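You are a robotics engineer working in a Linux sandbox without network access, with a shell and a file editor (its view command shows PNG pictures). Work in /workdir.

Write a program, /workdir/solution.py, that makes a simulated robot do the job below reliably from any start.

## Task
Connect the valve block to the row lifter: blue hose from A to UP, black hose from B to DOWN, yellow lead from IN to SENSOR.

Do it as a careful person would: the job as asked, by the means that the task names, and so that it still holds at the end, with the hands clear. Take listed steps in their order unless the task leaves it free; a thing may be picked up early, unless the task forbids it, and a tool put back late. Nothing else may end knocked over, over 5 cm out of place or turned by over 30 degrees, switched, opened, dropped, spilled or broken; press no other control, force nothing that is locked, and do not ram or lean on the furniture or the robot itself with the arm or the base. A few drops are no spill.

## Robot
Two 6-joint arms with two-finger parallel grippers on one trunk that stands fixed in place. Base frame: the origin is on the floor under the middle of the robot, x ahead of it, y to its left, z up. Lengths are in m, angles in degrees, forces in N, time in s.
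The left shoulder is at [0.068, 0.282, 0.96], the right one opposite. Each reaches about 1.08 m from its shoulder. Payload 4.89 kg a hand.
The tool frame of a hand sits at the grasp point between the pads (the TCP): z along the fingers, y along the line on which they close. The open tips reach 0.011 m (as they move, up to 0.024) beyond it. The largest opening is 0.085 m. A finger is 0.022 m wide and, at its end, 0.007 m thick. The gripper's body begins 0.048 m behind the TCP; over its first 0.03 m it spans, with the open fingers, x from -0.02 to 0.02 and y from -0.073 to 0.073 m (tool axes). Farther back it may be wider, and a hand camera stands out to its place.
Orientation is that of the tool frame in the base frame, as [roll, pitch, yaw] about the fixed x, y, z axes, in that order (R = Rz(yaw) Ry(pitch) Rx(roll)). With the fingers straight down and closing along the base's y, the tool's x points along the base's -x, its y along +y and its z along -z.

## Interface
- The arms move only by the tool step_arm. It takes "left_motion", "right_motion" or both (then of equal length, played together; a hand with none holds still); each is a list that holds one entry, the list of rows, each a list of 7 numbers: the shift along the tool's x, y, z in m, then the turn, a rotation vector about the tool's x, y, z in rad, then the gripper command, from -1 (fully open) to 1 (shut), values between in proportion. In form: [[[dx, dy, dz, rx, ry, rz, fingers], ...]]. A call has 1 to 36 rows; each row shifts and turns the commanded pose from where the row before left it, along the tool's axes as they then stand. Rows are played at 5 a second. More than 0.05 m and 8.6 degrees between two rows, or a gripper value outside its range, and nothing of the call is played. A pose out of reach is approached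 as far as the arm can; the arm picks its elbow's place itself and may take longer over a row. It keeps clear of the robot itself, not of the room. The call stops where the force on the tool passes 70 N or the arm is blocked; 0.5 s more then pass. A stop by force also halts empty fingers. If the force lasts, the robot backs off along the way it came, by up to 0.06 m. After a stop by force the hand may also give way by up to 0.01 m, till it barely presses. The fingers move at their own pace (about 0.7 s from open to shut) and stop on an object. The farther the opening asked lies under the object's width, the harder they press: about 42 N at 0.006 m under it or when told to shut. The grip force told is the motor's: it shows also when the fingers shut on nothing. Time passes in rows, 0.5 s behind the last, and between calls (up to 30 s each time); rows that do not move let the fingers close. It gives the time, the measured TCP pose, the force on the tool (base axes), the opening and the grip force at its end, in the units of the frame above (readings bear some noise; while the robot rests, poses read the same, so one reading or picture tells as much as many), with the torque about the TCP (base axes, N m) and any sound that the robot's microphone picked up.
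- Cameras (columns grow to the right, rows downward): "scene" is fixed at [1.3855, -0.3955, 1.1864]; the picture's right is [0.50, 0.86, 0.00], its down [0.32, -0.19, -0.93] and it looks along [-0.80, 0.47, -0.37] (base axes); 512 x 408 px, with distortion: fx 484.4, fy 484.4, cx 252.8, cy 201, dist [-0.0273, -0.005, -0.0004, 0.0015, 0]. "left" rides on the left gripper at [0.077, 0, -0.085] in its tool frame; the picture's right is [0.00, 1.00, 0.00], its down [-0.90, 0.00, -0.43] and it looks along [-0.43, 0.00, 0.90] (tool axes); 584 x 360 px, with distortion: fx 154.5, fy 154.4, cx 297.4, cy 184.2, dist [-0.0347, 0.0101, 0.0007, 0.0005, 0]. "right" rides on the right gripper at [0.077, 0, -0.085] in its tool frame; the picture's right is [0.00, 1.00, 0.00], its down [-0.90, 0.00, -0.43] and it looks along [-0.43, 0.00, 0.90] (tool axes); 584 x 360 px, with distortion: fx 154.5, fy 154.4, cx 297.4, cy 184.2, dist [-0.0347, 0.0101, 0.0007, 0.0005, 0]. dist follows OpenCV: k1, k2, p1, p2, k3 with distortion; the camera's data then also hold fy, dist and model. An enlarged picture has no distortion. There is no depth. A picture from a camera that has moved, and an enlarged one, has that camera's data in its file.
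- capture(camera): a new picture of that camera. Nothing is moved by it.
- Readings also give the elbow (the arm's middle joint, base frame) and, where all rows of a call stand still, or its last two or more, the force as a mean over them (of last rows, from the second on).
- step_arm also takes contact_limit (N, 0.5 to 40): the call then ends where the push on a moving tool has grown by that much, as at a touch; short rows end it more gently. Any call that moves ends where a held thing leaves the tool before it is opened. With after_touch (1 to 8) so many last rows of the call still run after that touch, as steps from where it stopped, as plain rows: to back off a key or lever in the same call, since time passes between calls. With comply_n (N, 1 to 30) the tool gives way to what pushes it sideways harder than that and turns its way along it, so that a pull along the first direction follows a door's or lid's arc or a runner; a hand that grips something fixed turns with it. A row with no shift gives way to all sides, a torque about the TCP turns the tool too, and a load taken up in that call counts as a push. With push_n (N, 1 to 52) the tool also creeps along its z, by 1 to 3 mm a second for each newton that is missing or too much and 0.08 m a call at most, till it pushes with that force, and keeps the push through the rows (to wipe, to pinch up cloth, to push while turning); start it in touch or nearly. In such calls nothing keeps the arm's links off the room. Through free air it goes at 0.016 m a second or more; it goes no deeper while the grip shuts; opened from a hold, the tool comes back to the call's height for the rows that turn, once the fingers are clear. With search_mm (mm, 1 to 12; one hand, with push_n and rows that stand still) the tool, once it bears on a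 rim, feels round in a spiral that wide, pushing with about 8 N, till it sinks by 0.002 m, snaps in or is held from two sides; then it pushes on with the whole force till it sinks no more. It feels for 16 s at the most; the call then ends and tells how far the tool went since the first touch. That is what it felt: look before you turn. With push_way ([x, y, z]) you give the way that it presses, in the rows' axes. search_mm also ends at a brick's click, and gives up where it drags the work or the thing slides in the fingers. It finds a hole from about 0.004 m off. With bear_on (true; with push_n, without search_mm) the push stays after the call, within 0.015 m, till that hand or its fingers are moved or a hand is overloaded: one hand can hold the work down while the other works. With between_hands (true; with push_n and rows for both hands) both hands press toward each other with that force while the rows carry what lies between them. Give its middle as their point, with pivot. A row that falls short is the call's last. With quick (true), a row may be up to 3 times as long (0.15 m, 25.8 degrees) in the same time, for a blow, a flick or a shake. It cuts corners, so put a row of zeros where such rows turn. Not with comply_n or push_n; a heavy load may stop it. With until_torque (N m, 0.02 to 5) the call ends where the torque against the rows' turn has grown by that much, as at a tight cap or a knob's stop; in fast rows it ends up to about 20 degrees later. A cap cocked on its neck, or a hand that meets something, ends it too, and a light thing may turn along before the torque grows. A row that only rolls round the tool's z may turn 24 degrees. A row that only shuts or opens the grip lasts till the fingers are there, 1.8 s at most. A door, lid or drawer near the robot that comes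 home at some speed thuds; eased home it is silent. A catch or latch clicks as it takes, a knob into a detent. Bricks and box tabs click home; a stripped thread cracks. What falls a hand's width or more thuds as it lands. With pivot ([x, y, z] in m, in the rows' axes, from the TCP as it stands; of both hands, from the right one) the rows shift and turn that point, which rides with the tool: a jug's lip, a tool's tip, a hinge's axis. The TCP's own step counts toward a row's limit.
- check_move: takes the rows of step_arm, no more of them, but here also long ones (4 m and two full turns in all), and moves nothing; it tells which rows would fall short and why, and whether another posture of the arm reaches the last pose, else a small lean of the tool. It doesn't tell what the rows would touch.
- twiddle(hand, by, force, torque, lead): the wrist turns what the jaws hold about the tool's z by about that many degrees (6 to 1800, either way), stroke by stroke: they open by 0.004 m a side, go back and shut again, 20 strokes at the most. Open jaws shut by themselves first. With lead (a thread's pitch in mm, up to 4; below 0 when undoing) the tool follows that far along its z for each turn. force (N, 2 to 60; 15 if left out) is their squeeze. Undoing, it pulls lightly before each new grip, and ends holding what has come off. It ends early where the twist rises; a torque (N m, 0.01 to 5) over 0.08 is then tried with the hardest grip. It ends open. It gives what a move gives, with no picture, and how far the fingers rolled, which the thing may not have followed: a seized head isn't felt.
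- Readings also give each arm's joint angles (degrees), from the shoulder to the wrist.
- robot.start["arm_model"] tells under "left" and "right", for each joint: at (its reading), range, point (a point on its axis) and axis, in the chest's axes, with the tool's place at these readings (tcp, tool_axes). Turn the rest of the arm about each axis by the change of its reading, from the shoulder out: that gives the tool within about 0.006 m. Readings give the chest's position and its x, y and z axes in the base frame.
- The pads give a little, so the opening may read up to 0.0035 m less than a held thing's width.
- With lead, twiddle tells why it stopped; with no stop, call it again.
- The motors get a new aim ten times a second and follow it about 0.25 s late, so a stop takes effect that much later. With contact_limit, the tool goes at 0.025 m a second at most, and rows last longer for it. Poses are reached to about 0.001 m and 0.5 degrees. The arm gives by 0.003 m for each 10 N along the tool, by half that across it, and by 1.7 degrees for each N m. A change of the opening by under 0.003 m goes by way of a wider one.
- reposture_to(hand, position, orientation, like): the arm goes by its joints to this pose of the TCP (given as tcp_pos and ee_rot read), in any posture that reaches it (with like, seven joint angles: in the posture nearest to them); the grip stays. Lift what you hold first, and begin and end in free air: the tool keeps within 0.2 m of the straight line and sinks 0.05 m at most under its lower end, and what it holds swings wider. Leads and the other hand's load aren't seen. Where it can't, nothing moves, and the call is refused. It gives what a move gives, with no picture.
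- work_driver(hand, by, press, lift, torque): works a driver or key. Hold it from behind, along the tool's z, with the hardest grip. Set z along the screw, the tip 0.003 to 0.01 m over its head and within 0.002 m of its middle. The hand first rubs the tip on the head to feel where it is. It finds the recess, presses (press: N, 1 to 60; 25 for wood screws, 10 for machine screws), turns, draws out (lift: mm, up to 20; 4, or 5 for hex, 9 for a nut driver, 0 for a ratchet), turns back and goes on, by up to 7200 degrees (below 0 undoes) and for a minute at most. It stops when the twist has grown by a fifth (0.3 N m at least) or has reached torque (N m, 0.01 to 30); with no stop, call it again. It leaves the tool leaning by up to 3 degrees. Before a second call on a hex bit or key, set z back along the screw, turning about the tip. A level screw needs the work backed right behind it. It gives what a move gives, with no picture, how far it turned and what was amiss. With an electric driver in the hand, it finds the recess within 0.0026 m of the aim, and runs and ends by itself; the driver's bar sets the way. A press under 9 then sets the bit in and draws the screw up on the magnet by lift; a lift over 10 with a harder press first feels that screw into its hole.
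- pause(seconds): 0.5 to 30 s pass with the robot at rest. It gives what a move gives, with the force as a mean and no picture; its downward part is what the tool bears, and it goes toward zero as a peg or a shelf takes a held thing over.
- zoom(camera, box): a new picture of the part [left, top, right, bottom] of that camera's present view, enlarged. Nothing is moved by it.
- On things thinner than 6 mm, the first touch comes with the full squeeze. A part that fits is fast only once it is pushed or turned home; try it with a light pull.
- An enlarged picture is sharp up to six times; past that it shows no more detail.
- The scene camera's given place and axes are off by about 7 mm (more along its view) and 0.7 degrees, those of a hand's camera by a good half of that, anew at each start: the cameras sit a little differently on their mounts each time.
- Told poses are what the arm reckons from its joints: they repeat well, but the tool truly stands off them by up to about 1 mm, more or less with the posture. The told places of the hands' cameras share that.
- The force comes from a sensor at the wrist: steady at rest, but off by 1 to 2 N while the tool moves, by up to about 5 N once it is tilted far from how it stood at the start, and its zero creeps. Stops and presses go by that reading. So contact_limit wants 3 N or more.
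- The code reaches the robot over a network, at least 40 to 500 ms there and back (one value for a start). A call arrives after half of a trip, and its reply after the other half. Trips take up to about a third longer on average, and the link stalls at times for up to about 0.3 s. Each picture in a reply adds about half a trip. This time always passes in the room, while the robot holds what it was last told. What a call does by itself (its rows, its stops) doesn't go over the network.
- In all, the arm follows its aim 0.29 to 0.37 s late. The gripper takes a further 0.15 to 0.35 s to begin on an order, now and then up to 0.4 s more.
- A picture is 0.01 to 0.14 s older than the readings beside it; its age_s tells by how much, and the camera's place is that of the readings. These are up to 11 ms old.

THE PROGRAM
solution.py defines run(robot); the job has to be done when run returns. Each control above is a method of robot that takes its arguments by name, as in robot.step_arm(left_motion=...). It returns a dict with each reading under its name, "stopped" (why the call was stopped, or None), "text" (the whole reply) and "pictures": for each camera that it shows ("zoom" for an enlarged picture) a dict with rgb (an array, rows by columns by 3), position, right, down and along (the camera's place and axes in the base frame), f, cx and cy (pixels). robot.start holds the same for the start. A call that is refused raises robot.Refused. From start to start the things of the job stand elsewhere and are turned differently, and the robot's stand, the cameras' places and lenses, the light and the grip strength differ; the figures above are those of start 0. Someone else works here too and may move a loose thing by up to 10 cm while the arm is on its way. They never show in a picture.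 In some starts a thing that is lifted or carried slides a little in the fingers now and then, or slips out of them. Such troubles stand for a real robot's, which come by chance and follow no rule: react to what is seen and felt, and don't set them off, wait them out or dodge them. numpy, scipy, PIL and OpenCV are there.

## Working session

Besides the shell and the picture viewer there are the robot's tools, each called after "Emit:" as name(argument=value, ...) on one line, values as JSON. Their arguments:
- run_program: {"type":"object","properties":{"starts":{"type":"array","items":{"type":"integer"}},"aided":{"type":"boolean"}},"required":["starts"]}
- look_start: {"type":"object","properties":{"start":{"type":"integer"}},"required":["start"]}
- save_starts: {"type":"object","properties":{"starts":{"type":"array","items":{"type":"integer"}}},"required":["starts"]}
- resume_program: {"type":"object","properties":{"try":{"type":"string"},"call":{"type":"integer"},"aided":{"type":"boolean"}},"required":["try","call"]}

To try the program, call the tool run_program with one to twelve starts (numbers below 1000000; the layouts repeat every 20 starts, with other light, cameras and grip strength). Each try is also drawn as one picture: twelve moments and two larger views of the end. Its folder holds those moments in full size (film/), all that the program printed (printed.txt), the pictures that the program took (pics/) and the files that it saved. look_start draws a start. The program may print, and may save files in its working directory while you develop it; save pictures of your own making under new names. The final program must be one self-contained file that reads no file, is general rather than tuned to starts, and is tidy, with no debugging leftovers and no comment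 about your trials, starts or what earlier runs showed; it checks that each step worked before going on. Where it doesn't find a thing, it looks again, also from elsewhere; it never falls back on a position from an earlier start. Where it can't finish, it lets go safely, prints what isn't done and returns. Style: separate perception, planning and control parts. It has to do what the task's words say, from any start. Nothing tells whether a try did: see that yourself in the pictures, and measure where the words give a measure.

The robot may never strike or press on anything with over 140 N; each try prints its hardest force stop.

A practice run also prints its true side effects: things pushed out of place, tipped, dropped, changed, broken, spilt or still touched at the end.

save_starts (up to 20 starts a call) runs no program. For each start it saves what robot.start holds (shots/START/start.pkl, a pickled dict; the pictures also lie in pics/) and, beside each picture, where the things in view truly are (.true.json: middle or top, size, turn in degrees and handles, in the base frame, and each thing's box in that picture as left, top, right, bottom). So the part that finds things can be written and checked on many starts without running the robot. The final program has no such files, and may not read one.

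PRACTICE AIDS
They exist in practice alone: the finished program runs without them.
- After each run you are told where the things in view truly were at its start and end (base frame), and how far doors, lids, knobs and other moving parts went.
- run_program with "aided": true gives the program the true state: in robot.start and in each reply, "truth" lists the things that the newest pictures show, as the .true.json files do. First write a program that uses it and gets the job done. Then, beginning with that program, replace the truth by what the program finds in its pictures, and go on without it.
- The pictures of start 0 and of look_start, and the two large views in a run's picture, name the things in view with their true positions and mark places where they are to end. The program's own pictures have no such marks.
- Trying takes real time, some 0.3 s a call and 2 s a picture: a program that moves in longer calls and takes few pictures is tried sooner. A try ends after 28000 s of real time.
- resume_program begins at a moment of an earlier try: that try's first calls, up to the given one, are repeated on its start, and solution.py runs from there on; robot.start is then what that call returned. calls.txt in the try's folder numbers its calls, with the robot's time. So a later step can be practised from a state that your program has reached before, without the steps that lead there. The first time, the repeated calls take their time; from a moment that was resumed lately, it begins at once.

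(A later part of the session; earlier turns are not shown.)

```bash
cd /workdir && cat src/11_blocks.py src/12_plugs.py
```

```text
# -- Blocks ----------------------------------------------------------------------------

PORT_OFFSETS = np.array([[0.0, PORT_PITCH, 0.0], [0.0, 0.0, 0.0], [0.0, -PORT_PITCH, 0.0]])


def ports_of(block):
    """The frames of a block's ports, from left to right."""
    return [Frame(origin, block.axes) for origin in block.to_world(PORT_OFFSETS)]


def face_points(flat):
    """Points of a block's face from (to the right, up), in the block's frame."""
    return np.stack([np.zeros_like(flat[..., 0]), -flat[..., 0], flat[..., 1]], axis=-1)


def face_pattern():
    """Points on a face with the brightness expected there: holes, labels and name plate."""
    spots = []
    for port in (-PORT_PITCH, 0.0, PORT_PITCH):
        for angle in np.arange(0.0, 360.0, 45.0):
            x, y, _ = direction(angle)
            spots.append((port + 0.0015 * x, 0.0015 * y, 0.0))
            spots.append((port + 0.0085 * x, 0.0085 * y, 1.0))
        spots += [(port + x, y, 1.3) for x in (-0.0072, 0.0072) for y in (0.0165, 0.0275)]
    for x in np.linspace(-0.043, 0.043, 12):
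        spots += [(x, -0.0165, 0.25), (x, -0.0255, 0.25), (x, -0.0115, 1.0)]
    spots += [(x, y, 1.0) for x in (-0.066, -0.025, 0.025, 0.066) for y in (-0.006, 0.0, 0.006)]
    spots += [(x, y, 0.9) for x in (-0.066, -0.058, 0.058, 0.066) for y in (-0.017, -0.023)]
    spots = np.array(spots)
    return face_points(spots[:, :2]), spots[:, 2]


def dark_spots(picture, count=90):
    """The pixels of small dark spots that are brighter all round."""
    log = np.log(picture.grey + 8.0)
    found = []
    for sigma in (0.9, 1.5, 2.5, 4.0, 6.5):
        inner = blur(log, sigma * 0.7)
        around = [ndimage.shift(inner, np.round(2.8 * sigma * direction(angle)[:2]), order=0, mode="nearest")
                  for angle in range(0, 360, 45)]
        contrast = np.min(around, axis=0) - inner
        bowl = blur(log, sigma * 1.6) - blur(log, sigma)
        peaks = (bowl == ndimage.maximum_filter(bowl, size=5)) & (contrast > 0.15)
        peaks[[0, -1], :] = peaks[:, [0, -1]] = False
        for row, column in zip(*np.nonzero(peaks)):
            pixel = (column + parabola_top(bowl[row, column - 1:column + 2]),
                     row + parabola_top(bowl[row - 1:row + 2, column]))
            found.append((contrast[row, column], sigma, pixel))
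    spots = []
    for _, sigma, pixel in sorted(found, reverse=True):
        if len(spots) < count and all(np.hypot(*np.subtract(pixel, other)) > 2 * sigma for other in spots):
            spots.append(pixel)
    return np.array(spots).reshape(-1, 2)


def parabola_top(values):
    """Where the parabola through three values has its top, from the middle one."""
    bend = values[0] - 2 * values[1] + values[2]
    return float(0.5 * (values[0] - values[2]) / bend) if bend < 0 else 0.0


def find_blocks(picture):
    """The blocks whose faces the picture shows. Any two dark spots may be the outer holes:
    being level and a known way apart, they fix a pose, which the face's pattern tests."""
    rays = picture.rays(dark_spots(picture))
    rays = rays[rays[:, 2] < -0.1]
    rays = rays / -rays[:, 2:]
    points, brightness = face_pattern()
    poses = []
    for left, right in product(rays, rays):
        if left[0] * right[1] - left[1] * right[0] >= 0:
            continue
        drop = 2 * PORT_PITCH / np.linalg.norm(left - right)
        if 0.03 < drop < 0.8:
            poses.append(Frame.level(picture.camera.origin + drop * (left + right) / 2,
                                     heading_of(left - right) - 90.0))
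    if not poses:
        return []
    world = np.array([pose.to_world(points) for pose in poses])
    scores = correlation(picture.sample(world, picture.grey), brightness) * picture.covers(world).all(axis=1)
    blocks = []
    for index in np.argsort(-scores)[:np.count_nonzero(scores > 0.8)]:
        pose = poses[index]
        if (all(np.linalg.norm(pose.origin - other.origin) > 0.1 for other in blocks)
                and sum(hole_pixel(picture, port) is not None for port in ports_of(pose)) >= 2):
            blocks.append(pose)
    return blocks


def hole_pixel(picture, port):
    """The pixel of the middle of the hole expected at a port's frame, or None."""
    step = 0.0002
    flat = grid(np.arange(-40, 41) * step, np.arange(-40, 41) * step)
    points = port.to_world(face_points(flat))
    if not picture.covers(points).all():
        return None
    patch = picture.sample(points, picture.grey)
    dark, bright = np.percentile(patch, [4, 70])
    darkness = np.clip(2 * (bright - patch) / (bright - dark + 1e-6) - 0.5, 0, 1)
    labels, _ = ndimage.label(darkness > 0.5)
    blob = labels == np.argmax(np.bincount(labels[labels > 0], minlength=2))
    radius = np.sqrt(blob.sum() / np.pi) * step
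    if dark > 0.7 * bright or abs(radius - HOLE_RADIUS) > 0.0012:
        return None
    middle = np.average(flat.reshape(-1, 2), axis=0, weights=(darkness * ndimage.binary_dilation(blob, iterations=3)).ravel())
    if np.linalg.norm(flat[blob] - middle, axis=1).max() > radius + 0.0009:
        return None
    return picture.project(port.to_world(face_points(middle)))


def sight_holes(picture, blocks):
    """Sightings (picture, block index, port index, port's frame, pixel) of roughly known blocks."""
    sightings = []
    for seen in find_blocks(picture):
        for index, block in enumerate(blocks):
            if np.linalg.norm(seen.origin - block.origin) < 0.045:
                sightings += [(picture, index, port, frame, hole_pixel(picture, frame))
                              for port, frame in enumerate(ports_of(seen))]
    return [sighting for sighting in sightings if sighting[-1] is not None]


def adjust_blocks_and_mount(sightings, blocks):
    """Fits the blocks' poses and the error of the camera's mount to sightings of the holes.
    Returns them with the typical misfit, as a length at the holes."""
    def unpack(values):
        return values[:6], [Frame.level(row[:3], np.degrees(row[3])) for row in values[6:].reshape(-1, 4)]

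    def misfits(values):
        mount_error, frames = unpack(values)
        rows = []
        for picture, block, port, _, pixel in sightings:
            hole = frames[block].to_world(PORT_OFFSETS[port])
            scale = np.linalg.norm(hole - picture.told.origin) / picture.focal
            rows.append((picture.project(hole, picture.told.nudged(mount_error)) - pixel) * scale)
        return np.ravel(rows)

    def residuals(values):
        return np.concatenate([misfits(values) / 0.0002, values[:3] / 0.005, values[3:6] / 0.007,
                               (values[6:] - first[6:]) / 0.1])

    first = np.concatenate([np.zeros(6)] + [[*block.origin, np.radians(block.heading)] for block in blocks])
    best = least_squares(residuals, first, x_scale=0.001, loss="soft_l1", f_scale=2.0).x
    return *unpack(best), float(np.sqrt(np.mean(misfits(best) ** 2)))


def ink_shape(ink):
    """A word's ink, cropped and brought to a fixed size, and its width over its height."""
    rows, columns = np.nonzero(ink > 0.5)
    if len(rows) < 20:
        return np.zeros(48 * 16), 0.1
    crop = ink[rows.min():rows.max() + 1, columns.min():columns.max() + 1].astype(np.float32)
    return blur(cv2.resize(crop, (48, 16), interpolation=cv2.INTER_AREA), 1.0).ravel(), crop.shape[1] / crop.shape[0]


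def label_scores(picture, port):
    """How well the label over a port matches each of the port names."""
    flat = grid(np.arange(-0.0235, 0.0235, 0.0002), np.arange(0.0288, 0.0152, -0.0002))
    patch = picture.sample(port.to_world(face_points(flat)), picture.grey)
    dark, bright = np.percentile(patch, [2, 60])
    shape, aspect = ink_shape(np.clip((bright - patch) / (bright - dark + 1e-6), 0, 1))
    scores = []
    for name in PORT_NAMES:
        canvas = np.zeros((120, 480), np.uint8)
        cv2.putText(canvas, name, (20, 95), cv2.FONT_HERSHEY_SIMPLEX, 3.0, 1, 11)
        drawn, drawn_aspect = ink_shape(canvas)
        scores.append(correlation(shape, drawn) - 0.7 * abs(np.log(aspect / drawn_aspect)))
    return np.array(scores)


def read_port_names(sightings):
    """The index (three to a block) of the port that bears each name, or None if a label is unclear."""
    scores = [[] for _ in PORT_NAMES]
    for picture, block, port, frame, _ in sightings:
        scores[3 * block + port].append(label_scores(picture, frame))
    if not all(scores):
        return None
    table = np.array([np.max(rows, axis=0) for rows in scores])
    ports, names = linear_sum_assignment(-table)
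    if table[ports, names].min() < 0.4:
        return None
    return {PORT_NAMES[name]: port for port, name in zip(ports, names)}


def box_distance(points, low, high):
    """The distance of points from a box; below zero inside it."""
    outside = np.maximum(np.subtract(low, points), np.subtract(points, high))
    return np.linalg.norm(np.maximum(outside, 0), axis=-1) + np.minimum(outside.max(axis=-1), 0)


class Site:
    """The blocks, their ports by name and the bench, as one hand's camera measures them."""

    def __init__(self, blocks, port_indices):
        self.blocks, self.port_indices = blocks, port_indices
        ports = [port for block in blocks for port in ports_of(block)]
        self.ports = {name: ports[index] for name, index in port_indices.items()}
        self.bench = Frame.level(np.mean([block.origin for block in blocks], axis=0) - PORT_HEIGHT * UP,
                                 heading_of(sum(block.axes[:, 0] for block in blocks)))

    def height(self, points):
        return np.asarray(points)[..., 2] - self.bench.origin[2]

    def at_height(self, point, height):
        return np.array([point[0], point[1], self.bench.origin[2] + height])

    def along(self, point):
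        """How far a point lies to the left of the middle between the blocks."""
        return float(self.bench.to_local(point)[1])

    def distance(self, points):
        """The distance of points from the blocks and from the space round them that is not free."""
        boxes = [(block, box) for block in self.blocks for box in BLOCK_BOXES] + [(self.bench, box) for box in KEEP_OUT_BOXES]
        return np.min([box_distance(frame.to_local(points), *box) for frame, box in boxes], axis=0)
# -- Leads and plugs -------------------------------------------------------------------

def colour_masks(picture, bench):
    """How blue, yellow and black each pixel is (0 to 1), judged against the bench's colour."""
    points = bench_points(bench, (-0.2, -0.4), (-0.02, 0.4), 0.004, 0.0)
    smooth = blur(picture.rgb, 0.7)
    seen = picture.sample(points, smooth)[picture.covers(points)]
    if len(seen) < 100:
        seen = smooth.reshape(-1, 3)
    ratio = (smooth + 4) / (np.median(seen[seen.sum(axis=1) >= np.median(seen.sum(axis=1))], axis=0) + 4)
    blueness = (ratio[..., 2] - ratio[..., 0]) / (ratio[..., 2] + ratio[..., 0] + 0.25)
    masks = {"blue": np.clip((blueness - 0.22) / 0.14, 0, 1), "yellow": np.clip((-blueness - 0.18) / 0.14, 0, 1)}
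    masks["black"] = np.clip((0.52 - ratio[..., 1]) / 0.14, 0, 1) * (1 - masks["blue"]) * (1 - masks["yellow"])
    return masks


def bench_points(bench, low, high, step, height):
    """A grid of points at a height over the bench, between two corners in its frame."""
    flat = grid(np.arange(low[0], high[0], step), np.arange(low[1], high[1], step))
    return bench.to_world(np.dstack([flat, np.full(flat.shape[:2], height)]))


def plug_pattern(picture, masks, colour, origins, headings):
    """How much like a lying plug of a colour the picture looks, for every origin and heading."""
    def share(mask, xs, ys):
        local = np.array([(x, y, 0.0) for x in xs for y in ys])
        offsets = np.array([Frame.level(np.zeros(3), heading).to_world(local) for heading in headings])
        points = origins[:, None, None] + offsets
        return picture.sample(points.reshape(len(origins), -1, 3), mask).reshape(points.shape[:3]).mean(axis=2)

    own = masks[colour]
    body = share(own, np.linspace(-0.025, -0.003, 5), (-0.006, 0.0, 0.006))
    beside = share(own, np.linspace(-0.03, 0.002, 5), (-0.0135, 0.0135))
    ahead = share(own, (0.007, 0.011, 0.016), (-0.005, 0.0, 0.005))
    shoulders = share(own, (-0.036, -0.041), (-0.0075, 0.0075))
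    boot = share(masks["black"], (-0.0325, -0.035), (-0.0015, 0.0015))
    cable = share(own, (-0.04, -0.044, -0.048), (0.0,))
    return 0.6 * body + 0.25 * boot + 0.15 * cable - 0.5 * beside - 0.3 * ahead - 0.2 * shoulders


def find_plugs(picture, site, colour, filled_ports):
    """The rough frames of the plugs of a colour that lie loose on the bench, the best first."""
    bench = site.bench
    known = [port.to_world([-BODY_LENGTH / 2, 0, 0]) for port in filled_ports]
    masks = colour_masks(picture, bench)
    step = 0.002
    points = bench_points(bench, (-0.45, -0.65), (0.15, 0.65), step, BODY_FLAT)
    filled = blur(picture.sample(points, masks[colour]) * picture.covers(points), 0.004 / step)
    labels, count = ndimage.label(filled > 0.7)
    headings = np.arange(0.0, 360.0, 10.0)
    shifts = np.dstack([grid(*[np.arange(-0.022, 0.0221, 0.002)] * 2), np.zeros((23, 23))]).reshape(-1, 3)
    plugs = []
    for label in range(1, count + 1):
        blob = points[labels == label]
        middle = blob.mean(axis=0)
        sight = (middle - picture.camera.origin) / np.linalg.norm(middle - picture.camera.origin)
        if (len(blob) * step ** 2 > 0.0012
                or any(np.linalg.norm(np.cross(point - middle, sight)) < 0.012 for point in known)
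                or site.distance(middle - sight * np.linspace(0, 0.15, 30)[:, None]).min() < 0):
            continue
        scores = plug_pattern(picture, masks, colour, middle + shifts, headings)
        place, turn = np.unravel_index(np.argmax(scores), scores.shape)
        if scores[place, turn] > 0.6:
            plugs.append((float(scores[place, turn]), Frame.level(middle + shifts[place], headings[turn])))
    return [plug for _, plug in sorted(plugs, key=lambda plug: -plug[0])]


class Solid:
    """A convex solid round the plug's axis, given by rings (x, radius)."""

    def __init__(self, rings, sides):
        angles = np.arange(sides) * 2 * np.pi / sides
        corners = np.array([[(x, radius * np.cos(angle), radius * np.sin(angle)) for angle in angles] for x, radius in rings])
        following = np.roll(corners, -1, axis=1)
        walls = np.cross(following[:-1] - corners[:-1], corners[1:] - corners[:-1])
        walls /= np.linalg.norm(walls, axis=-1, keepdims=True)
        self.round = sides > 6
        self.corners, self.following, self.walls = corners, following, walls
        self.normals = np.vstack([walls.reshape(-1, 3), [[-1, 0, 0], [1, 0, 0]]])
        self.offsets = np.concatenate([np.sum(walls * corners[:-1], axis=-1).ravel(), [-rings[0][0], rings[-1][0]]])

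    def edges(self, eye):
        """The edges that may show from a point, as (start, end, is on the outline)."""
        facing = self.normals @ eye > self.offsets
        walls = facing[:-2].reshape(self.walls.shape[:2])
        bands = np.vstack([np.full(walls.shape[1], facing[-2]), walls, np.full(walls.shape[1], facing[-1])])
        across = zip(self.corners.reshape(-1, 3), self.following.reshape(-1, 3), (bands[:-1] != bands[1:]).ravel())
        along = zip(self.corners[:-1].reshape(-1, 3), self.corners[1:].reshape(-1, 3),
                    (walls != np.roll(walls, 1, axis=1)).ravel())
        return list(across) + [edge for edge in along if edge[2] or not self.round]

    def hides(self, points, eye):
        slopes = (points - eye) @ self.normals.T
        shares = (self.offsets - self.normals @ eye) / np.where(np.abs(slopes) < 1e-12, 1e-12, slopes)
        enter = np.where(slopes < 0, shares, -np.inf).max(axis=-1)
        leave = np.where(slopes >= 0, shares, np.inf).min(axis=-1)
        return (enter < leave) & (enter < 0.998)


def plug_solids(colour):
    bevel = 0.0008
    body = Solid([(-BODY_LENGTH, BODY_CORNER - bevel), (-BODY_LENGTH + bevel, BODY_CORNER),
                  (-bevel, BODY_CORNER), (0.0, BODY_CORNER - bevel)], 6)
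    boot = Solid([(-BODY_LENGTH - BOOT_LENGTH, BOOT_RADII[1]), (-BODY_LENGTH, BOOT_RADII[0])], 20)
    radius = PIN_RADIUS[colour]
    pin = Solid([(0.0, radius), (PIN_LENGTH - bevel, radius), (PIN_LENGTH, radius - bevel)], 20)
    return body, boot, pin


def plug_edges(solids, eye, spacing=0.001):
    """Points on the plug's visible edges, the edges' directions there, and weights."""
    points, tangents, weights = [], [], []
    for solid, trust in zip(solids, (1.0, 0.6, 0.4)):
        for start, end, outline in solid.edges(eye):
            length = np.linalg.norm(end - start)
            count = max(1, round(length / spacing))
            ring = abs(end[0] - start[0]) < 1e-9
            points.append(start + (np.arange(count)[:, None] + 0.5) / count * (end - start))
            tangents.append(np.tile((end - start) / length, (count, 1)))
            weights.append(np.full(count, trust * length / count * (1.0 if outline else 0.35 if ring else 0.7)))
    points, tangents, weights = np.vstack(points), np.vstack(tangents), np.concatenate(weights)
    shown = ~np.any([solid.hides(points, eye) for solid in solids], axis=0)
    return points[shown], tangents[shown], weights[shown]


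def edge_field(picture):
    """Per pixel the edge's strength times (cos, sin) of twice its normal's angle. Strong and
    faint edges count alike, as long as they stand out from the grain."""
    log = blur(np.log(picture.rgb + 25.0), 1.1)
    gx, gy = cv2.Sobel(log, cv2.CV_32F, 1, 0), cv2.Sobel(log, cv2.CV_32F, 0, 1)
    xx, xy, yy = (gx * gx).sum(axis=2), (gx * gy).sum(axis=2), (gy * gy).sum(axis=2)
    power = xx + yy
    scale = ndimage.maximum_filter(power, size=5) + 6 * np.median(power)
    return np.dstack([xx - yy, 2 * xy]) / scale[..., None]


def fit_plug(picture, colour, guess, spread, doubt, slot=np.inf):
    """Fits a plug's edges to a picture by annealed sampling. `spread` is how far to search and
    `doubt` how far the guess may well be off, both as for Frame.nudged. Of a plug between the
    pads, only the edges within a slot's width count. Returns (match from 0 to 1, frame)."""
    random = np.random.default_rng(0)
    solids = plug_solids(colour)
    camera = guess.inverse() @ picture.camera

    def matches(changes, mean, softness):
        current = ROOM.nudged(mean)
        points, tangents, weights = plug_edges(solids, current.to_local(camera.origin))
        flat = (picture.project(current.to_world(points + 1e-4 * tangents), camera)
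                - picture.project(current.to_world(points), camera))
        weights = weights * np.linalg.norm(flat, axis=1) * (np.abs(points @ current.axes.T @ camera.axes[:, 0]) < slot / 2)
        angle = 2 * np.arctan2(flat[:, 0], -flat[:, 1])
        turns = Rotation.from_rotvec(changes[:, 3:]).as_matrix()
        pixels = picture.project(points @ turns.transpose(0, 2, 1) + changes[:, None, :3], camera)
        sigma = softness * picture.focal / np.linalg.norm(camera.origin)
        field = sample_pixels(blur(picture.edges, sigma) * np.hypot(1, sigma / 0.9) if sigma else picture.edges, pixels)
        return np.clip(field[..., 0] * np.cos(angle) + field[..., 1] * np.sin(angle), 0, 1) @ weights / weights.sum()

    mean, covariance = np.zeros(6), np.diag(np.square(spread))
    for softness in (0.0009, 0.0007, 0.0005, 0.0004, 0.0003, 0.0002, 0.00015, 0.0001, 0, 0, 0, 0, 0, 0):
        changes = random.multivariate_normal(mean, covariance, 900)
        worth = matches(changes, mean, softness) - 0.006 * np.sum(np.square(changes / doubt), axis=1)
        best = changes[np.argsort(-worth)[:45]]
        mean, covariance = best.mean(axis=0), 0.25 * covariance + np.cov(best.T)
    return float(matches(mean[None], mean, 0)[0]), guess.nudged(mean)


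def colour_share(picture, site, plug, colour):
    """How much of the upper side of a plug's body has a colour."""
    points = plug.to_world([[(x, 0.0, 0.0) for x in np.linspace(-0.02, -0.002, 10)]]) + BODY_FLAT * UP
    return float(picture.sample(points, colour_masks(picture, site.bench)[colour]).mean())


@dataclass(frozen=True)
class Clutter:
    """Points of the bench that are taken, as seen from above."""
    points: np.ndarray
    tall: np.ndarray              # which of them stand higher than a cable that lies flat
    own: np.ndarray               # which have the colour of the lead that is dealt with

    def only(self, chosen):
        return Clutter(self.points[chosen], self.tall[chosen], self.own[chosen])

    def with_tall(self, points):
        count = len(points)
        return Clutter(np.vstack([self.points, points]), np.r_[self.tall, np.ones(count, bool)],
                       np.r_[self.own, np.zeros(count, bool)])


def find_clutter(pictures, site, filled_ports, plug, colour, step=0.0015):
    """Everything but one plug that lies on the bench. Other plugs, cables that hang from their
    ports and cables that lie across this plug count as tall."""
    points = bench_points(site.bench, (-0.3, -0.48), (0.12, 0.48), step, 2 * CABLE_RADIUS)
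    nearest = np.argmin([np.linalg.norm(points - picture.camera.origin, axis=-1) + ~picture.covers(points)
                         for picture in pictures], axis=0)
    own, foreign, body, whole = np.zeros((4, *nearest.shape), bool)
    for index, picture in enumerate(pictures):
        shown = (nearest == index) & picture.covers(points)
        for name, mask in colour_masks(picture, site.bench).items():
            (own if name == colour else foreign)[shown & (picture.sample(points, mask) > 0.6)] = True
        near = shown & (np.linalg.norm(points - plug.origin, axis=-1) < 0.06)
        hidden = [solid.hides(plug.to_local(points[near]), plug.to_local(picture.camera.origin)) for solid in plug_solids(colour)]
        body[near], whole[near] = hidden[0] & ~hidden[1], np.any(hidden, axis=0)
    across = foreign & ndimage.binary_erosion(body)
    taken = ndimage.binary_opening((own | foreign) & ~ndimage.binary_dilation(whole, iterations=2) | across, np.ones((2, 2)))
    tall = across | ndimage.binary_dilation(ndimage.binary_opening(taken, np.ones((7, 7))), iterations=3)
    for port in filled_ports:
        tall |= np.linalg.norm(points - port.origin, axis=-1) < 0.1
    return Clutter(points[taken], tall[taken], own[taken])


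def trace_cable(picture, site, plug, colour, step=0.004):
    """Level frames along the cable behind a plug, a step apart, each pointing toward the plug.
    A beam search follows the cable's colour, also under other cables."""
    masks = colour_masks(picture, site.bench)
    worth = blur(1.3 * masks[colour] + 0.4 * np.max(list(masks.values()), axis=0), 1.0) - 0.6
    turns = np.arange(-20.0, 21.0, 4.0)
    paths = np.array([[[*site.at_height(plug.to_world([-PLUG_LENGTH, 0, 0]), 2 * CABLE_RADIUS), plug.heading]]])
    scores, best = np.zeros(1), (0.0, paths[0])
    for _ in range(int(0.3 / step)):
        headings = paths[:, -1, 3:] + turns
        points = paths[:, -1, None, :3] - step * np.dstack([np.cos(np.radians(headings)), np.sin(np.radians(headings)), 0 * headings])
        totals = scores[:, None] + np.where(picture.covers(points), picture.sample(points, worth), -0.6) - (turns / 30) ** 2
        order = np.argsort(-totals.ravel())
        cells = np.round(np.dstack([points[..., :2] / 0.001, headings / 8]).reshape(-1, 3))
        kept = np.unravel_index(order[np.sort(np.unique(cells[order], axis=0, return_index=True)[1])[:400]], totals.shape)
        paths = np.concatenate([paths[kept[0]], np.column_stack([points[kept], headings[kept]])[:, None]], axis=1)
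        scores = totals[kept]
        best = max(best, (scores[0], paths[0]), key=lambda entry: entry[0])
    return [Frame.level(row[:3], row[3]) for row in best[1]]
```

```bash
cd /workdir && cat src/20_arm.py src/21_plan.py
```

```text
# ======================================================================================
# Planning
# ======================================================================================

class Arm:
    """An arm's kinematics, to tell which tool poses it reaches with room to spare."""
    JOINT_MARGIN = 10.0

    def __init__(self, start, side):
        model = start["arm_model"][side]
        chest = Frame(np.array(start["chest position"]), np.array(start["chest axes"]).T)
        moving = np.linalg.norm(model["axis"], axis=1) > 0.5
        axes = np.array(model["axis"])[moving] @ chest.axes.T
        self.axes = axes / np.linalg.norm(axes, axis=1, keepdims=True)
        self.points = chest.to_world(np.array(model["point"])[moving])
        self.limits = np.array(model["range"])[moving] - np.array(model["at"])[moving, None]
        self.rest = chest @ Frame(np.array(model["tcp"]),
                                  Rotation.from_matrix(np.array(model["tool_axes"]).T).as_matrix())
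        self.base = self.points[0]

    def forward(self, turns):
        """The tool and its Jacobian with the joints turned from their start (rad)."""
        carried = Frame(np.zeros(3), np.eye(3))
        axes, points = [], []
        for axis, point, turn in zip(self.axes, self.points, Rotation.from_rotvec(self.axes * turns[:, None]).as_matrix()):
            axes.append(carried.axes @ axis)
            points.append(carried.to_world(point))
            carried = carried @ Frame(point - turn @ point, turn)
        tool = carried @ self.rest
        return tool, np.hstack([np.cross(axes, tool.origin - points), axes]).T

    def unwound(self, heading, position):
        """The heading as the wrist can take it: within half a turn of the way the arm points."""
        outward = heading_of(position - self.base)
        return outward + wrap(heading - outward)

    def reaches(self, tool):
        heading, tilt = heading_and_tilt(tool)
        heading = self.unwound(heading, tool.origin)
        goals = [Frame.tool(self.rest.origin + share * (tool.origin - self.rest.origin), share * heading, share * tilt)
                 for share in np.linspace(0.125, 1.0, 8)] + [tool] * 12
        turns = np.zeros(len(self.axes))
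        for goal in goals:
            now, jacobian = self.forward(turns)
            error = np.concatenate([goal.origin - now.origin, Rotation.from_matrix(goal.axes @ now.axes.T).as_rotvec()])
            if goal is tool and np.abs(error).max() < 5e-4:
                return True
            turns = turns + np.linalg.solve(jacobian.T @ jacobian + 1e-5 * np.eye(len(turns)), jacobian.T @ error)
            turns = np.clip(turns, *np.radians(self.limits + [self.JOINT_MARGIN, -self.JOINT_MARGIN]).T)
        return False



def straight_way(arm, start, goal, step):
    """Tool poses on the straight way from a start to a goal, at most a step and a row's turn apart."""
    first, last = [np.array([*pose.origin, arm.unwound(heading_and_tilt(pose)[0], pose.origin), heading_and_tilt(pose)[1]])
                   for pose in (start, goal)]
    count = max(np.linalg.norm((last - first)[:3]) / step, np.linalg.norm((last - first)[3:]) / 7.0, 1)
    return [Frame.tool(values[:3], *values[3:]) for values in np.linspace(first, last, int(np.ceil(count)) + 1)[1:]]


TILTS = (15.0, 8.0, 22.0, 30.0, 38.0)   # of the wrist, back from a plug's pin; the handiest first
STAND_OFF = PIN_LENGTH + 0.012          # from the face to the body's front, before a push
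RELEASE_OPENING = 0.028
CABLE_OPENING = 0.018
LOW_TIPS, HIGH_TIPS = 0.0015, 0.0045    # over the bench: high fingertips pass over a flat cable
NO_CLUTTER = Clutter(np.zeros((0, 3)), np.zeros(0, bool), np.zeros(0, bool))


def gripper_points(gap):
    """Points on the outside of the gripper and its camera, in the tool's frame."""
    tip, pad = fingertip_reach(gap), gap / 2
    finger = [(FINGER_HALF_WIDTH, pad, tip), (FINGER_HALF_WIDTH, pad + FINGER_THICKNESS, tip),
              (0.008, pad + 0.015, tip - 0.008), (FINGER_HALF_WIDTH, pad + FINGER_THICKNESS, tip - 0.02),
              (0.008, pad + 0.017, tip - 0.028), (0.0195, pad + 0.017, tip - 0.04), (0.0195, pad, tip - 0.04),
              (0.0135, pad + 0.034, tip - 0.047), (0.0135, pad / 2 + 0.052, -0.044), (0.0135, 0.07, -0.06),
              (0.0135, 0.068, -0.078), (0.02, 0.03, -0.048), (0.02, 0.0, -0.048)]
    body = [(x, y, z) for x, y in ((0.04, 0.0), (0.03, 0.03), (0.0, 0.045)) for z in (-0.078, -0.11, -0.15)]
    body += [(0.075, 0.02, -0.078), (0.075, 0.02, -0.12)]
    mirrored = [(side * x, other * y, z) for x, y, z in finger + body for side in (1, -1) for other in (1, -1)]
    return np.array(mirrored + [(0.102, y, z) for y in (-0.016, 0.016) for z in (-0.08, -0.11)])


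def plug_corners(plug, margin=0.0):
    """The corners of a box round a plug."""
    size = BODY_CORNER + margin
    return plug.to_world(list(product((-PLUG_LENGTH - margin, PIN_LENGTH + margin), (-size, size), (-size, size))))


def tool_for_corner(corner, heading, tilt, gap):
    """The tool pose that has the rear edge of its fingertips, the lowest one, at a point."""
    tool = Frame.tool(corner, heading, tilt)
    return tool.shifted(-tool.axes @ [FINGER_HALF_WIDTH, 0.0, fingertip_reach(gap)])


def lean_of(held):
    """The tool's tilt at which a plug, given in the tool's frame, lies level."""
    return np.degrees(np.arctan2(held.axes[2, 0], -held.axes[0, 0]))


def tool_holding(place, held, depth=0.0):
    """The tool pose that brings a held plug in line with a level frame, such as a port's, with
    the front of its body at a depth beyond the frame's origin."""
    skew = np.degrees(np.arcsin(held.axes[1, 0]))
    tool = Frame.tool(place.to_world([depth, 0.0, 0.0]), place.heading - skew, lean_of(held))
    return tool.shifted(-tool.axes @ held.origin)


@dataclass(frozen=True)
class Grasp:
    """A hold on a plug's body. With a twist, the plug turns into line as the fingers close."""
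    tilt: float = TILTS[0]
    twist: float = 0.0
    set_back: float = 0.0
    play: float = 0.008
    tips: float = LOW_TIPS

    @property
    def opening(self):
        return 2 * (BODY_CORNER + FINGER_HALF_WIDTH * abs(np.sin(np.radians(self.twist))) + self.play)

    def tool(self, site, plug):
        reach = FINGER_HALF_WIDTH * np.cos(np.radians(self.tilt))
        middle = plug.to_world([-0.004 - self.set_back - reach, 0.0, 0.0])
        sink = min(0.006 + 0.006 * np.sin(np.radians(self.tilt)), site.height(middle) - self.tips)
        heading = plug.heading + self.twist
        return tool_for_corner(middle - reach * direction(heading) - sink * UP, heading, self.tilt, 2 * BODY_CORNER)

    def held(self, site, plug):
        """The plug's frame in the tool's, once the fingers have closed."""
        return replace(self, twist=0.0).tool(site, plug).inverse() @ plug


def hanging_cable(first, second):
    """Points along the bow that a lead will make between two ports."""
    share = np.linspace(0.0, 1.0, 200)[:, None]
    weights = [(1 - share) ** 3, 3 * share * (1 - share) ** 2, 3 * share ** 2 * (1 - share), share ** 3]
    for arm in np.arange(0.02, 0.4, 0.005):
        corners = [port.to_world([-PLUG_LENGTH - out, 0, 0]) for port, out in ((first, 0), (first, arm), (second, arm), (second, 0))]
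        bow = sum(weight * corner for weight, corner in zip(weights, corners))
        if np.linalg.norm(np.diff(bow, axis=0), axis=1).sum() > CABLE_LENGTH - 0.01:
            break
    return np.vstack([bow] + [port.to_world(-share * [PLUG_LENGTH, 0, 0])[::10] for port in (first, second)])


@dataclass(frozen=True)
class Planner:
    """Chooses poses for one arm among the blocks, the plugs that sit in ports and the clutter."""
    arm: Arm
    site: Site
    filled_ports: list
    clutter: Clutter = NO_CLUTTER

    def clearance(self, tool, gap):
        """How far the gripper keeps from the blocks, the things round them and the seated plugs."""
        points = tool.to_world(gripper_points(gap))
        seated = [box_distance(port.to_local(points), (-0.045, -0.009, -0.009), (0.0, 0.009, 0.009)) for port in self.filled_ports]
        return float(np.min([self.site.distance(points), *seated]))

    def room(self, tool, gap):
        """The least clearance on the way straight down to a pose."""
        return min(self.clearance(tool.shifted(rise * UP), gap) for rise in (0.0, 0.015, 0.03, 0.05))

    def reaches_from_above(self, tool):
        return self.arm.reaches(tool) and self.arm.reaches(tool.shifted(0.12 * UP))

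    def clutter_under(self, tool, opening, margin):
        """How many tall points of the clutter, and how many in all, lie under or between the fingertips."""
        tips = Frame.level(tool.to_world([0.0, 0.0, fingertip_reach(opening)]), heading_and_tilt(tool)[0])
        local = np.abs(tips.to_local(self.clutter.points))
        under = (local[:, 0] < FINGER_HALF_WIDTH + margin) & (local[:, 1] < opening / 2 + FINGER_THICKNESS + margin)
        return int(np.count_nonzero(under & self.clutter.tall)), int(np.count_nonzero(under))

    # -- At a port ---------------------------------------------------------------------

    def can_insert(self, port, held):
        return (self.clearance(tool_holding(port, held), RELEASE_OPENING) > -0.001
                and self.arm.reaches(tool_holding(port, held, 0.006))
                and self.reaches_from_above(tool_holding(port, held, -STAND_OFF)))

    def grasp_at(self, port):
        """A grasp with which the arm can push a plug into a port, or None."""
        grasps = (Grasp(tilt, set_back=0.001, play=0.007) for tilt in TILTS)
        return next((grasp for grasp in grasps if self.can_insert(port, grasp.held(self.site, port))), None)

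    # -- On the bench ------------------------------------------------------------------

    def grasp(self, plug, port=None):
        """The best grasp of a lying plug, or None. Given a port, it has to suit that too."""
        near = replace(self, clutter=self.clutter.only(np.linalg.norm(self.clutter.points - plug.origin, axis=1) < 0.08))
        options = []
        for values in product(TILTS, (0.0, 12.0, -12.0, 24.0, -24.0), (0.0, 0.005), (0.008, 0.004), (LOW_TIPS, HIGH_TIPS)):
            grasp = Grasp(*values)
            tool = grasp.tool(self.site, plug)
            bite = self.site.height(plug.to_world([-BODY_LENGTH / 2, 0, 0])) - self.site.height(tool.to_world([0, 0, fingertip_reach(2 * BODY_CORNER)]))
            tall, any_height = near.clutter_under(tool, grasp.opening, 0.002)
            if bite < -0.001 or (tall if grasp.tips == HIGH_TIPS else any_height) > 2:
                continue
            room = self.room(tool, grasp.opening)
            if room > 0.002:
                cost = (abs(grasp.tilt - TILTS[0]) / 10 + abs(grasp.twist) / 10 + grasp.set_back / 0.004
                        + (0.008 - grasp.play) / 0.006 + max(0.002 - bite, 0) / 0.001 + max(0.008 - room, 0) / 0.002
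                        + any_height / 100 + near.clutter_under(tool, grasp.opening, 0.008)[0] / 30)
                options.append((cost, grasp, tool))
        for _, grasp, tool in sorted(options, key=lambda option: option[0])[:40]:
            if self.reaches_from_above(tool) and (port is None or self.can_insert(port, grasp.held(self.site, plug))):
                return grasp
        return None

    def crowding(self, plug):
        """How hard it would be to grasp a plug at a place: 0 in the open, infinite where it can't be done."""
        tool = Grasp().tool(self.site, plug)
        room = self.room(tool, Grasp().opening)
        if (room < 0.006 or self.site.distance(plug_corners(plug)).min() < 0.004
                or box_distance(self.site.bench.to_local(plug.origin), *WORK_AREA) > 0
                or self.clutter_under(tool, Grasp().opening, 0.006)[0]):
            return np.inf
        return (max(0.02 - room, 0) / 0.01 + self.clutter_under(tool, Grasp().opening, 0.008)[1] / 60
                + self.clutter_under(tool, Grasp().opening, 0.025)[0] / 40)

    def foreseeing(self, connections):
        """The planner as it will be once the pairs of ports are connected."""
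        cables = np.vstack([hanging_cable(*pair) for pair in connections])
        return replace(self, filled_ports=[port for pair in connections for port in pair], clutter=self.clutter.with_tall(cables))

    def would_wind(self, plug, port):
        """Whether a plug would have to be carried over two or more seated leads to get to its port.
        With its cable under them, that would tie them together."""
        ends = sorted([self.site.along(plug.origin), self.site.along(port.origin)])
        return sum(ends[0] < self.site.along(filled.origin) < ends[1] for filled in self.filled_ports) >= 2

    def is_hemmed_in(self, plug, port):
        """Whether a plug lies under the seated leads near their ports, or would wind round them."""
        middle = plug.to_world([-BODY_LENGTH / 2, 0.0, 0.0])
        tool = Grasp().tool(self.site, plug)
        near_port = any(np.linalg.norm((middle - filled.origin)[:2]) < 0.125 for filled in self.filled_ports)
        return self.would_wind(plug, port) or near_port and self.clutter_under(tool, Grasp().opening, 0.012)[0] > 0

    def place_near(self, port):
        """A place near its port where a plug can be laid and grasped again, or None."""
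        options = []
        side = np.sign(self.site.along(port.origin))
        for depth, along, turn in product(np.arange(-0.07, 0.0, 0.015), np.arange(-0.18, 0.181, 0.015), (0.0, 25.0, -25.0, 50.0, -50.0)):
            place = Frame.level(self.site.at_height(port.to_world([depth, along, 0.0]), BODY_FLAT), port.heading + turn)
            if not self.would_wind(place, port):
                options.append((self.crowding(place) + abs(along) / 0.08 + abs(turn - 15 * side) / 50, place))
        for cost, place in sorted(options, key=lambda option: option[0])[:30]:
            if np.isfinite(cost) and self.reaches_from_above(Grasp().tool(self.site, place)):
                return place
        return None

    def pull(self, plug, cable, random):
        """How to draw a plug into the open by its cable, given as traced: the tool poses at the
        grip and at the end of the pull, or None. The choice varies from call to call."""
        site, points = self.site, self.clutter.points
        line = np.array([frame.origin for frame in cable])
        on_line = np.linalg.norm(points[:, None, :2] - line[None, :, :2], axis=-1).min(axis=1) < 0.006
        others = replace(self, clutter=self.clutter.only(~(on_line & self.clutter.own)))
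        grips = []
        for frame, length in list(zip(cable, np.linalg.norm(line[1] - line[0]) * np.arange(len(cable))))[4:-2:2]:
            for tilt, twist in product((5.0, 20.0), (0.0, 20.0, -20.0)):
                grip = tool_for_corner(site.at_height(frame.to_world([-FINGER_HALF_WIDTH, 0, 0]), 0.0),
                                       frame.heading + twist, tilt, 2 * CABLE_RADIUS)
                if (others.clutter_under(grip, CABLE_OPENING, 0.002)[1] <= 2 and self.room(grip, CABLE_OPENING) > 0.004
                        and self.reaches_from_above(grip)):
                    grips.append((grip, length))
                    break
        boot = site.at_height(plug.to_world([-PLUG_LENGTH, 0.0, 0.0]), BODY_FLAT)
        options = []
        for (grip, length), turn, travel in product(grips[:12:3], np.arange(-75.0, 76.0, 15.0), (0.04, 0.07, 0.1, 0.14, 0.18, 0.22)):
            heading = heading_of(boot - grip.origin) + turn
            drawn = Frame.level(boot - (travel - PLUG_LENGTH) * direction(heading), heading)
            end = tool_for_corner(site.at_height(boot - (travel + length + FINGER_HALF_WIDTH) * direction(heading), 0.012),
                                  heading, heading_and_tilt(grip)[1], 2 * CABLE_RADIUS)
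            snags = site.distance(np.linspace(boot, drawn.origin, 12)).min() < BODY_CORNER
            options.append((others.crowding(drawn) + 3 * snags + travel / 0.12 + length / 0.1 + abs(turn) / 60
                            + random.uniform(0.0, 1.0), grip, end))
        for cost, grip, end in sorted(options, key=lambda option: option[0]):
            way = straight_way(self.arm, grip.shifted(0.012 * UP), end, 0.015)
            if (np.isfinite(cost) and box_distance(site.bench.to_local(end.origin), *WORK_AREA) < 0.06
                    and all(self.clearance(tool, CABLE_OPENING) > 0.004 and others.clutter_under(tool, 0.0, 0.0)[0] <= 2 for tool in way)
                    and self.reaches_from_above(end)):
                return grip, end
        return None

    def carry(self, start, goal, held, height):
        """The tool poses that take a held plug from a start to a goal at a height over the bench,
        or None if that way is not clear."""
        lifted, over = (tool.shifted((height - self.site.height(tool.to_world(held.origin))) * UP) for tool in (start, goal))
        clear = all(self.clearance(tool, 2 * BODY_CORNER) > 0.002 and self.site.distance(plug_corners(tool @ held)).min() > 0.002
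                    for tool in straight_way(self.arm, lifted, over, 0.01))
        return [lifted, over, goal] if clear else None

    # -- Views -------------------------------------------------------------------------

    def view_from_above(self, mount, target, height):
        """A tool pose from which the camera looks down on a point, as steeply as the arm's reach allows."""
        outward = heading_of(target - self.arm.base)
        for back, tilt, facing in product((0.0, 0.05, 0.1, 0.15, 0.22), (0.0, 15.0, 30.0), (self.site.bench.heading, outward)):
            tool = tool_with_camera_at(mount, self.site.at_height(target - back * direction(outward), height), facing, tilt)
            sight = (tool @ mount).to_local(target)
            if -0.65 < sight[1] / sight[2] < 0.0 and self.clearance(tool, FULL_OPENING) > 0.012 and self.arm.reaches(tool):
                return tool
        return None


def tool_with_camera_at(mount, position, heading, tilt):
    tool = Frame.tool(position, heading, tilt)
    return tool.shifted(-tool.axes @ mount.origin)


def calibration_views(arm, mount, block):
    """Tool poses that see a block's holes from well-spread sides."""
    for side, rise, distance, tilt in ((0, 38, 0.24, 36), (35, 42, 0.22, 22), (-35, 42, 0.22, 22), (0, 55, 0.21, 0)):
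        away = -direction(block.heading + side) * np.cos(np.radians(rise)) + UP * np.sin(np.radians(rise))
        tools = (tool_with_camera_at(mount, block.origin + (distance + more) * away, block.heading + side, tilt)
                 for more in (0.0, 0.04, 0.08))
        yield from islice(filter(arm.reaches, tools), 1)
```

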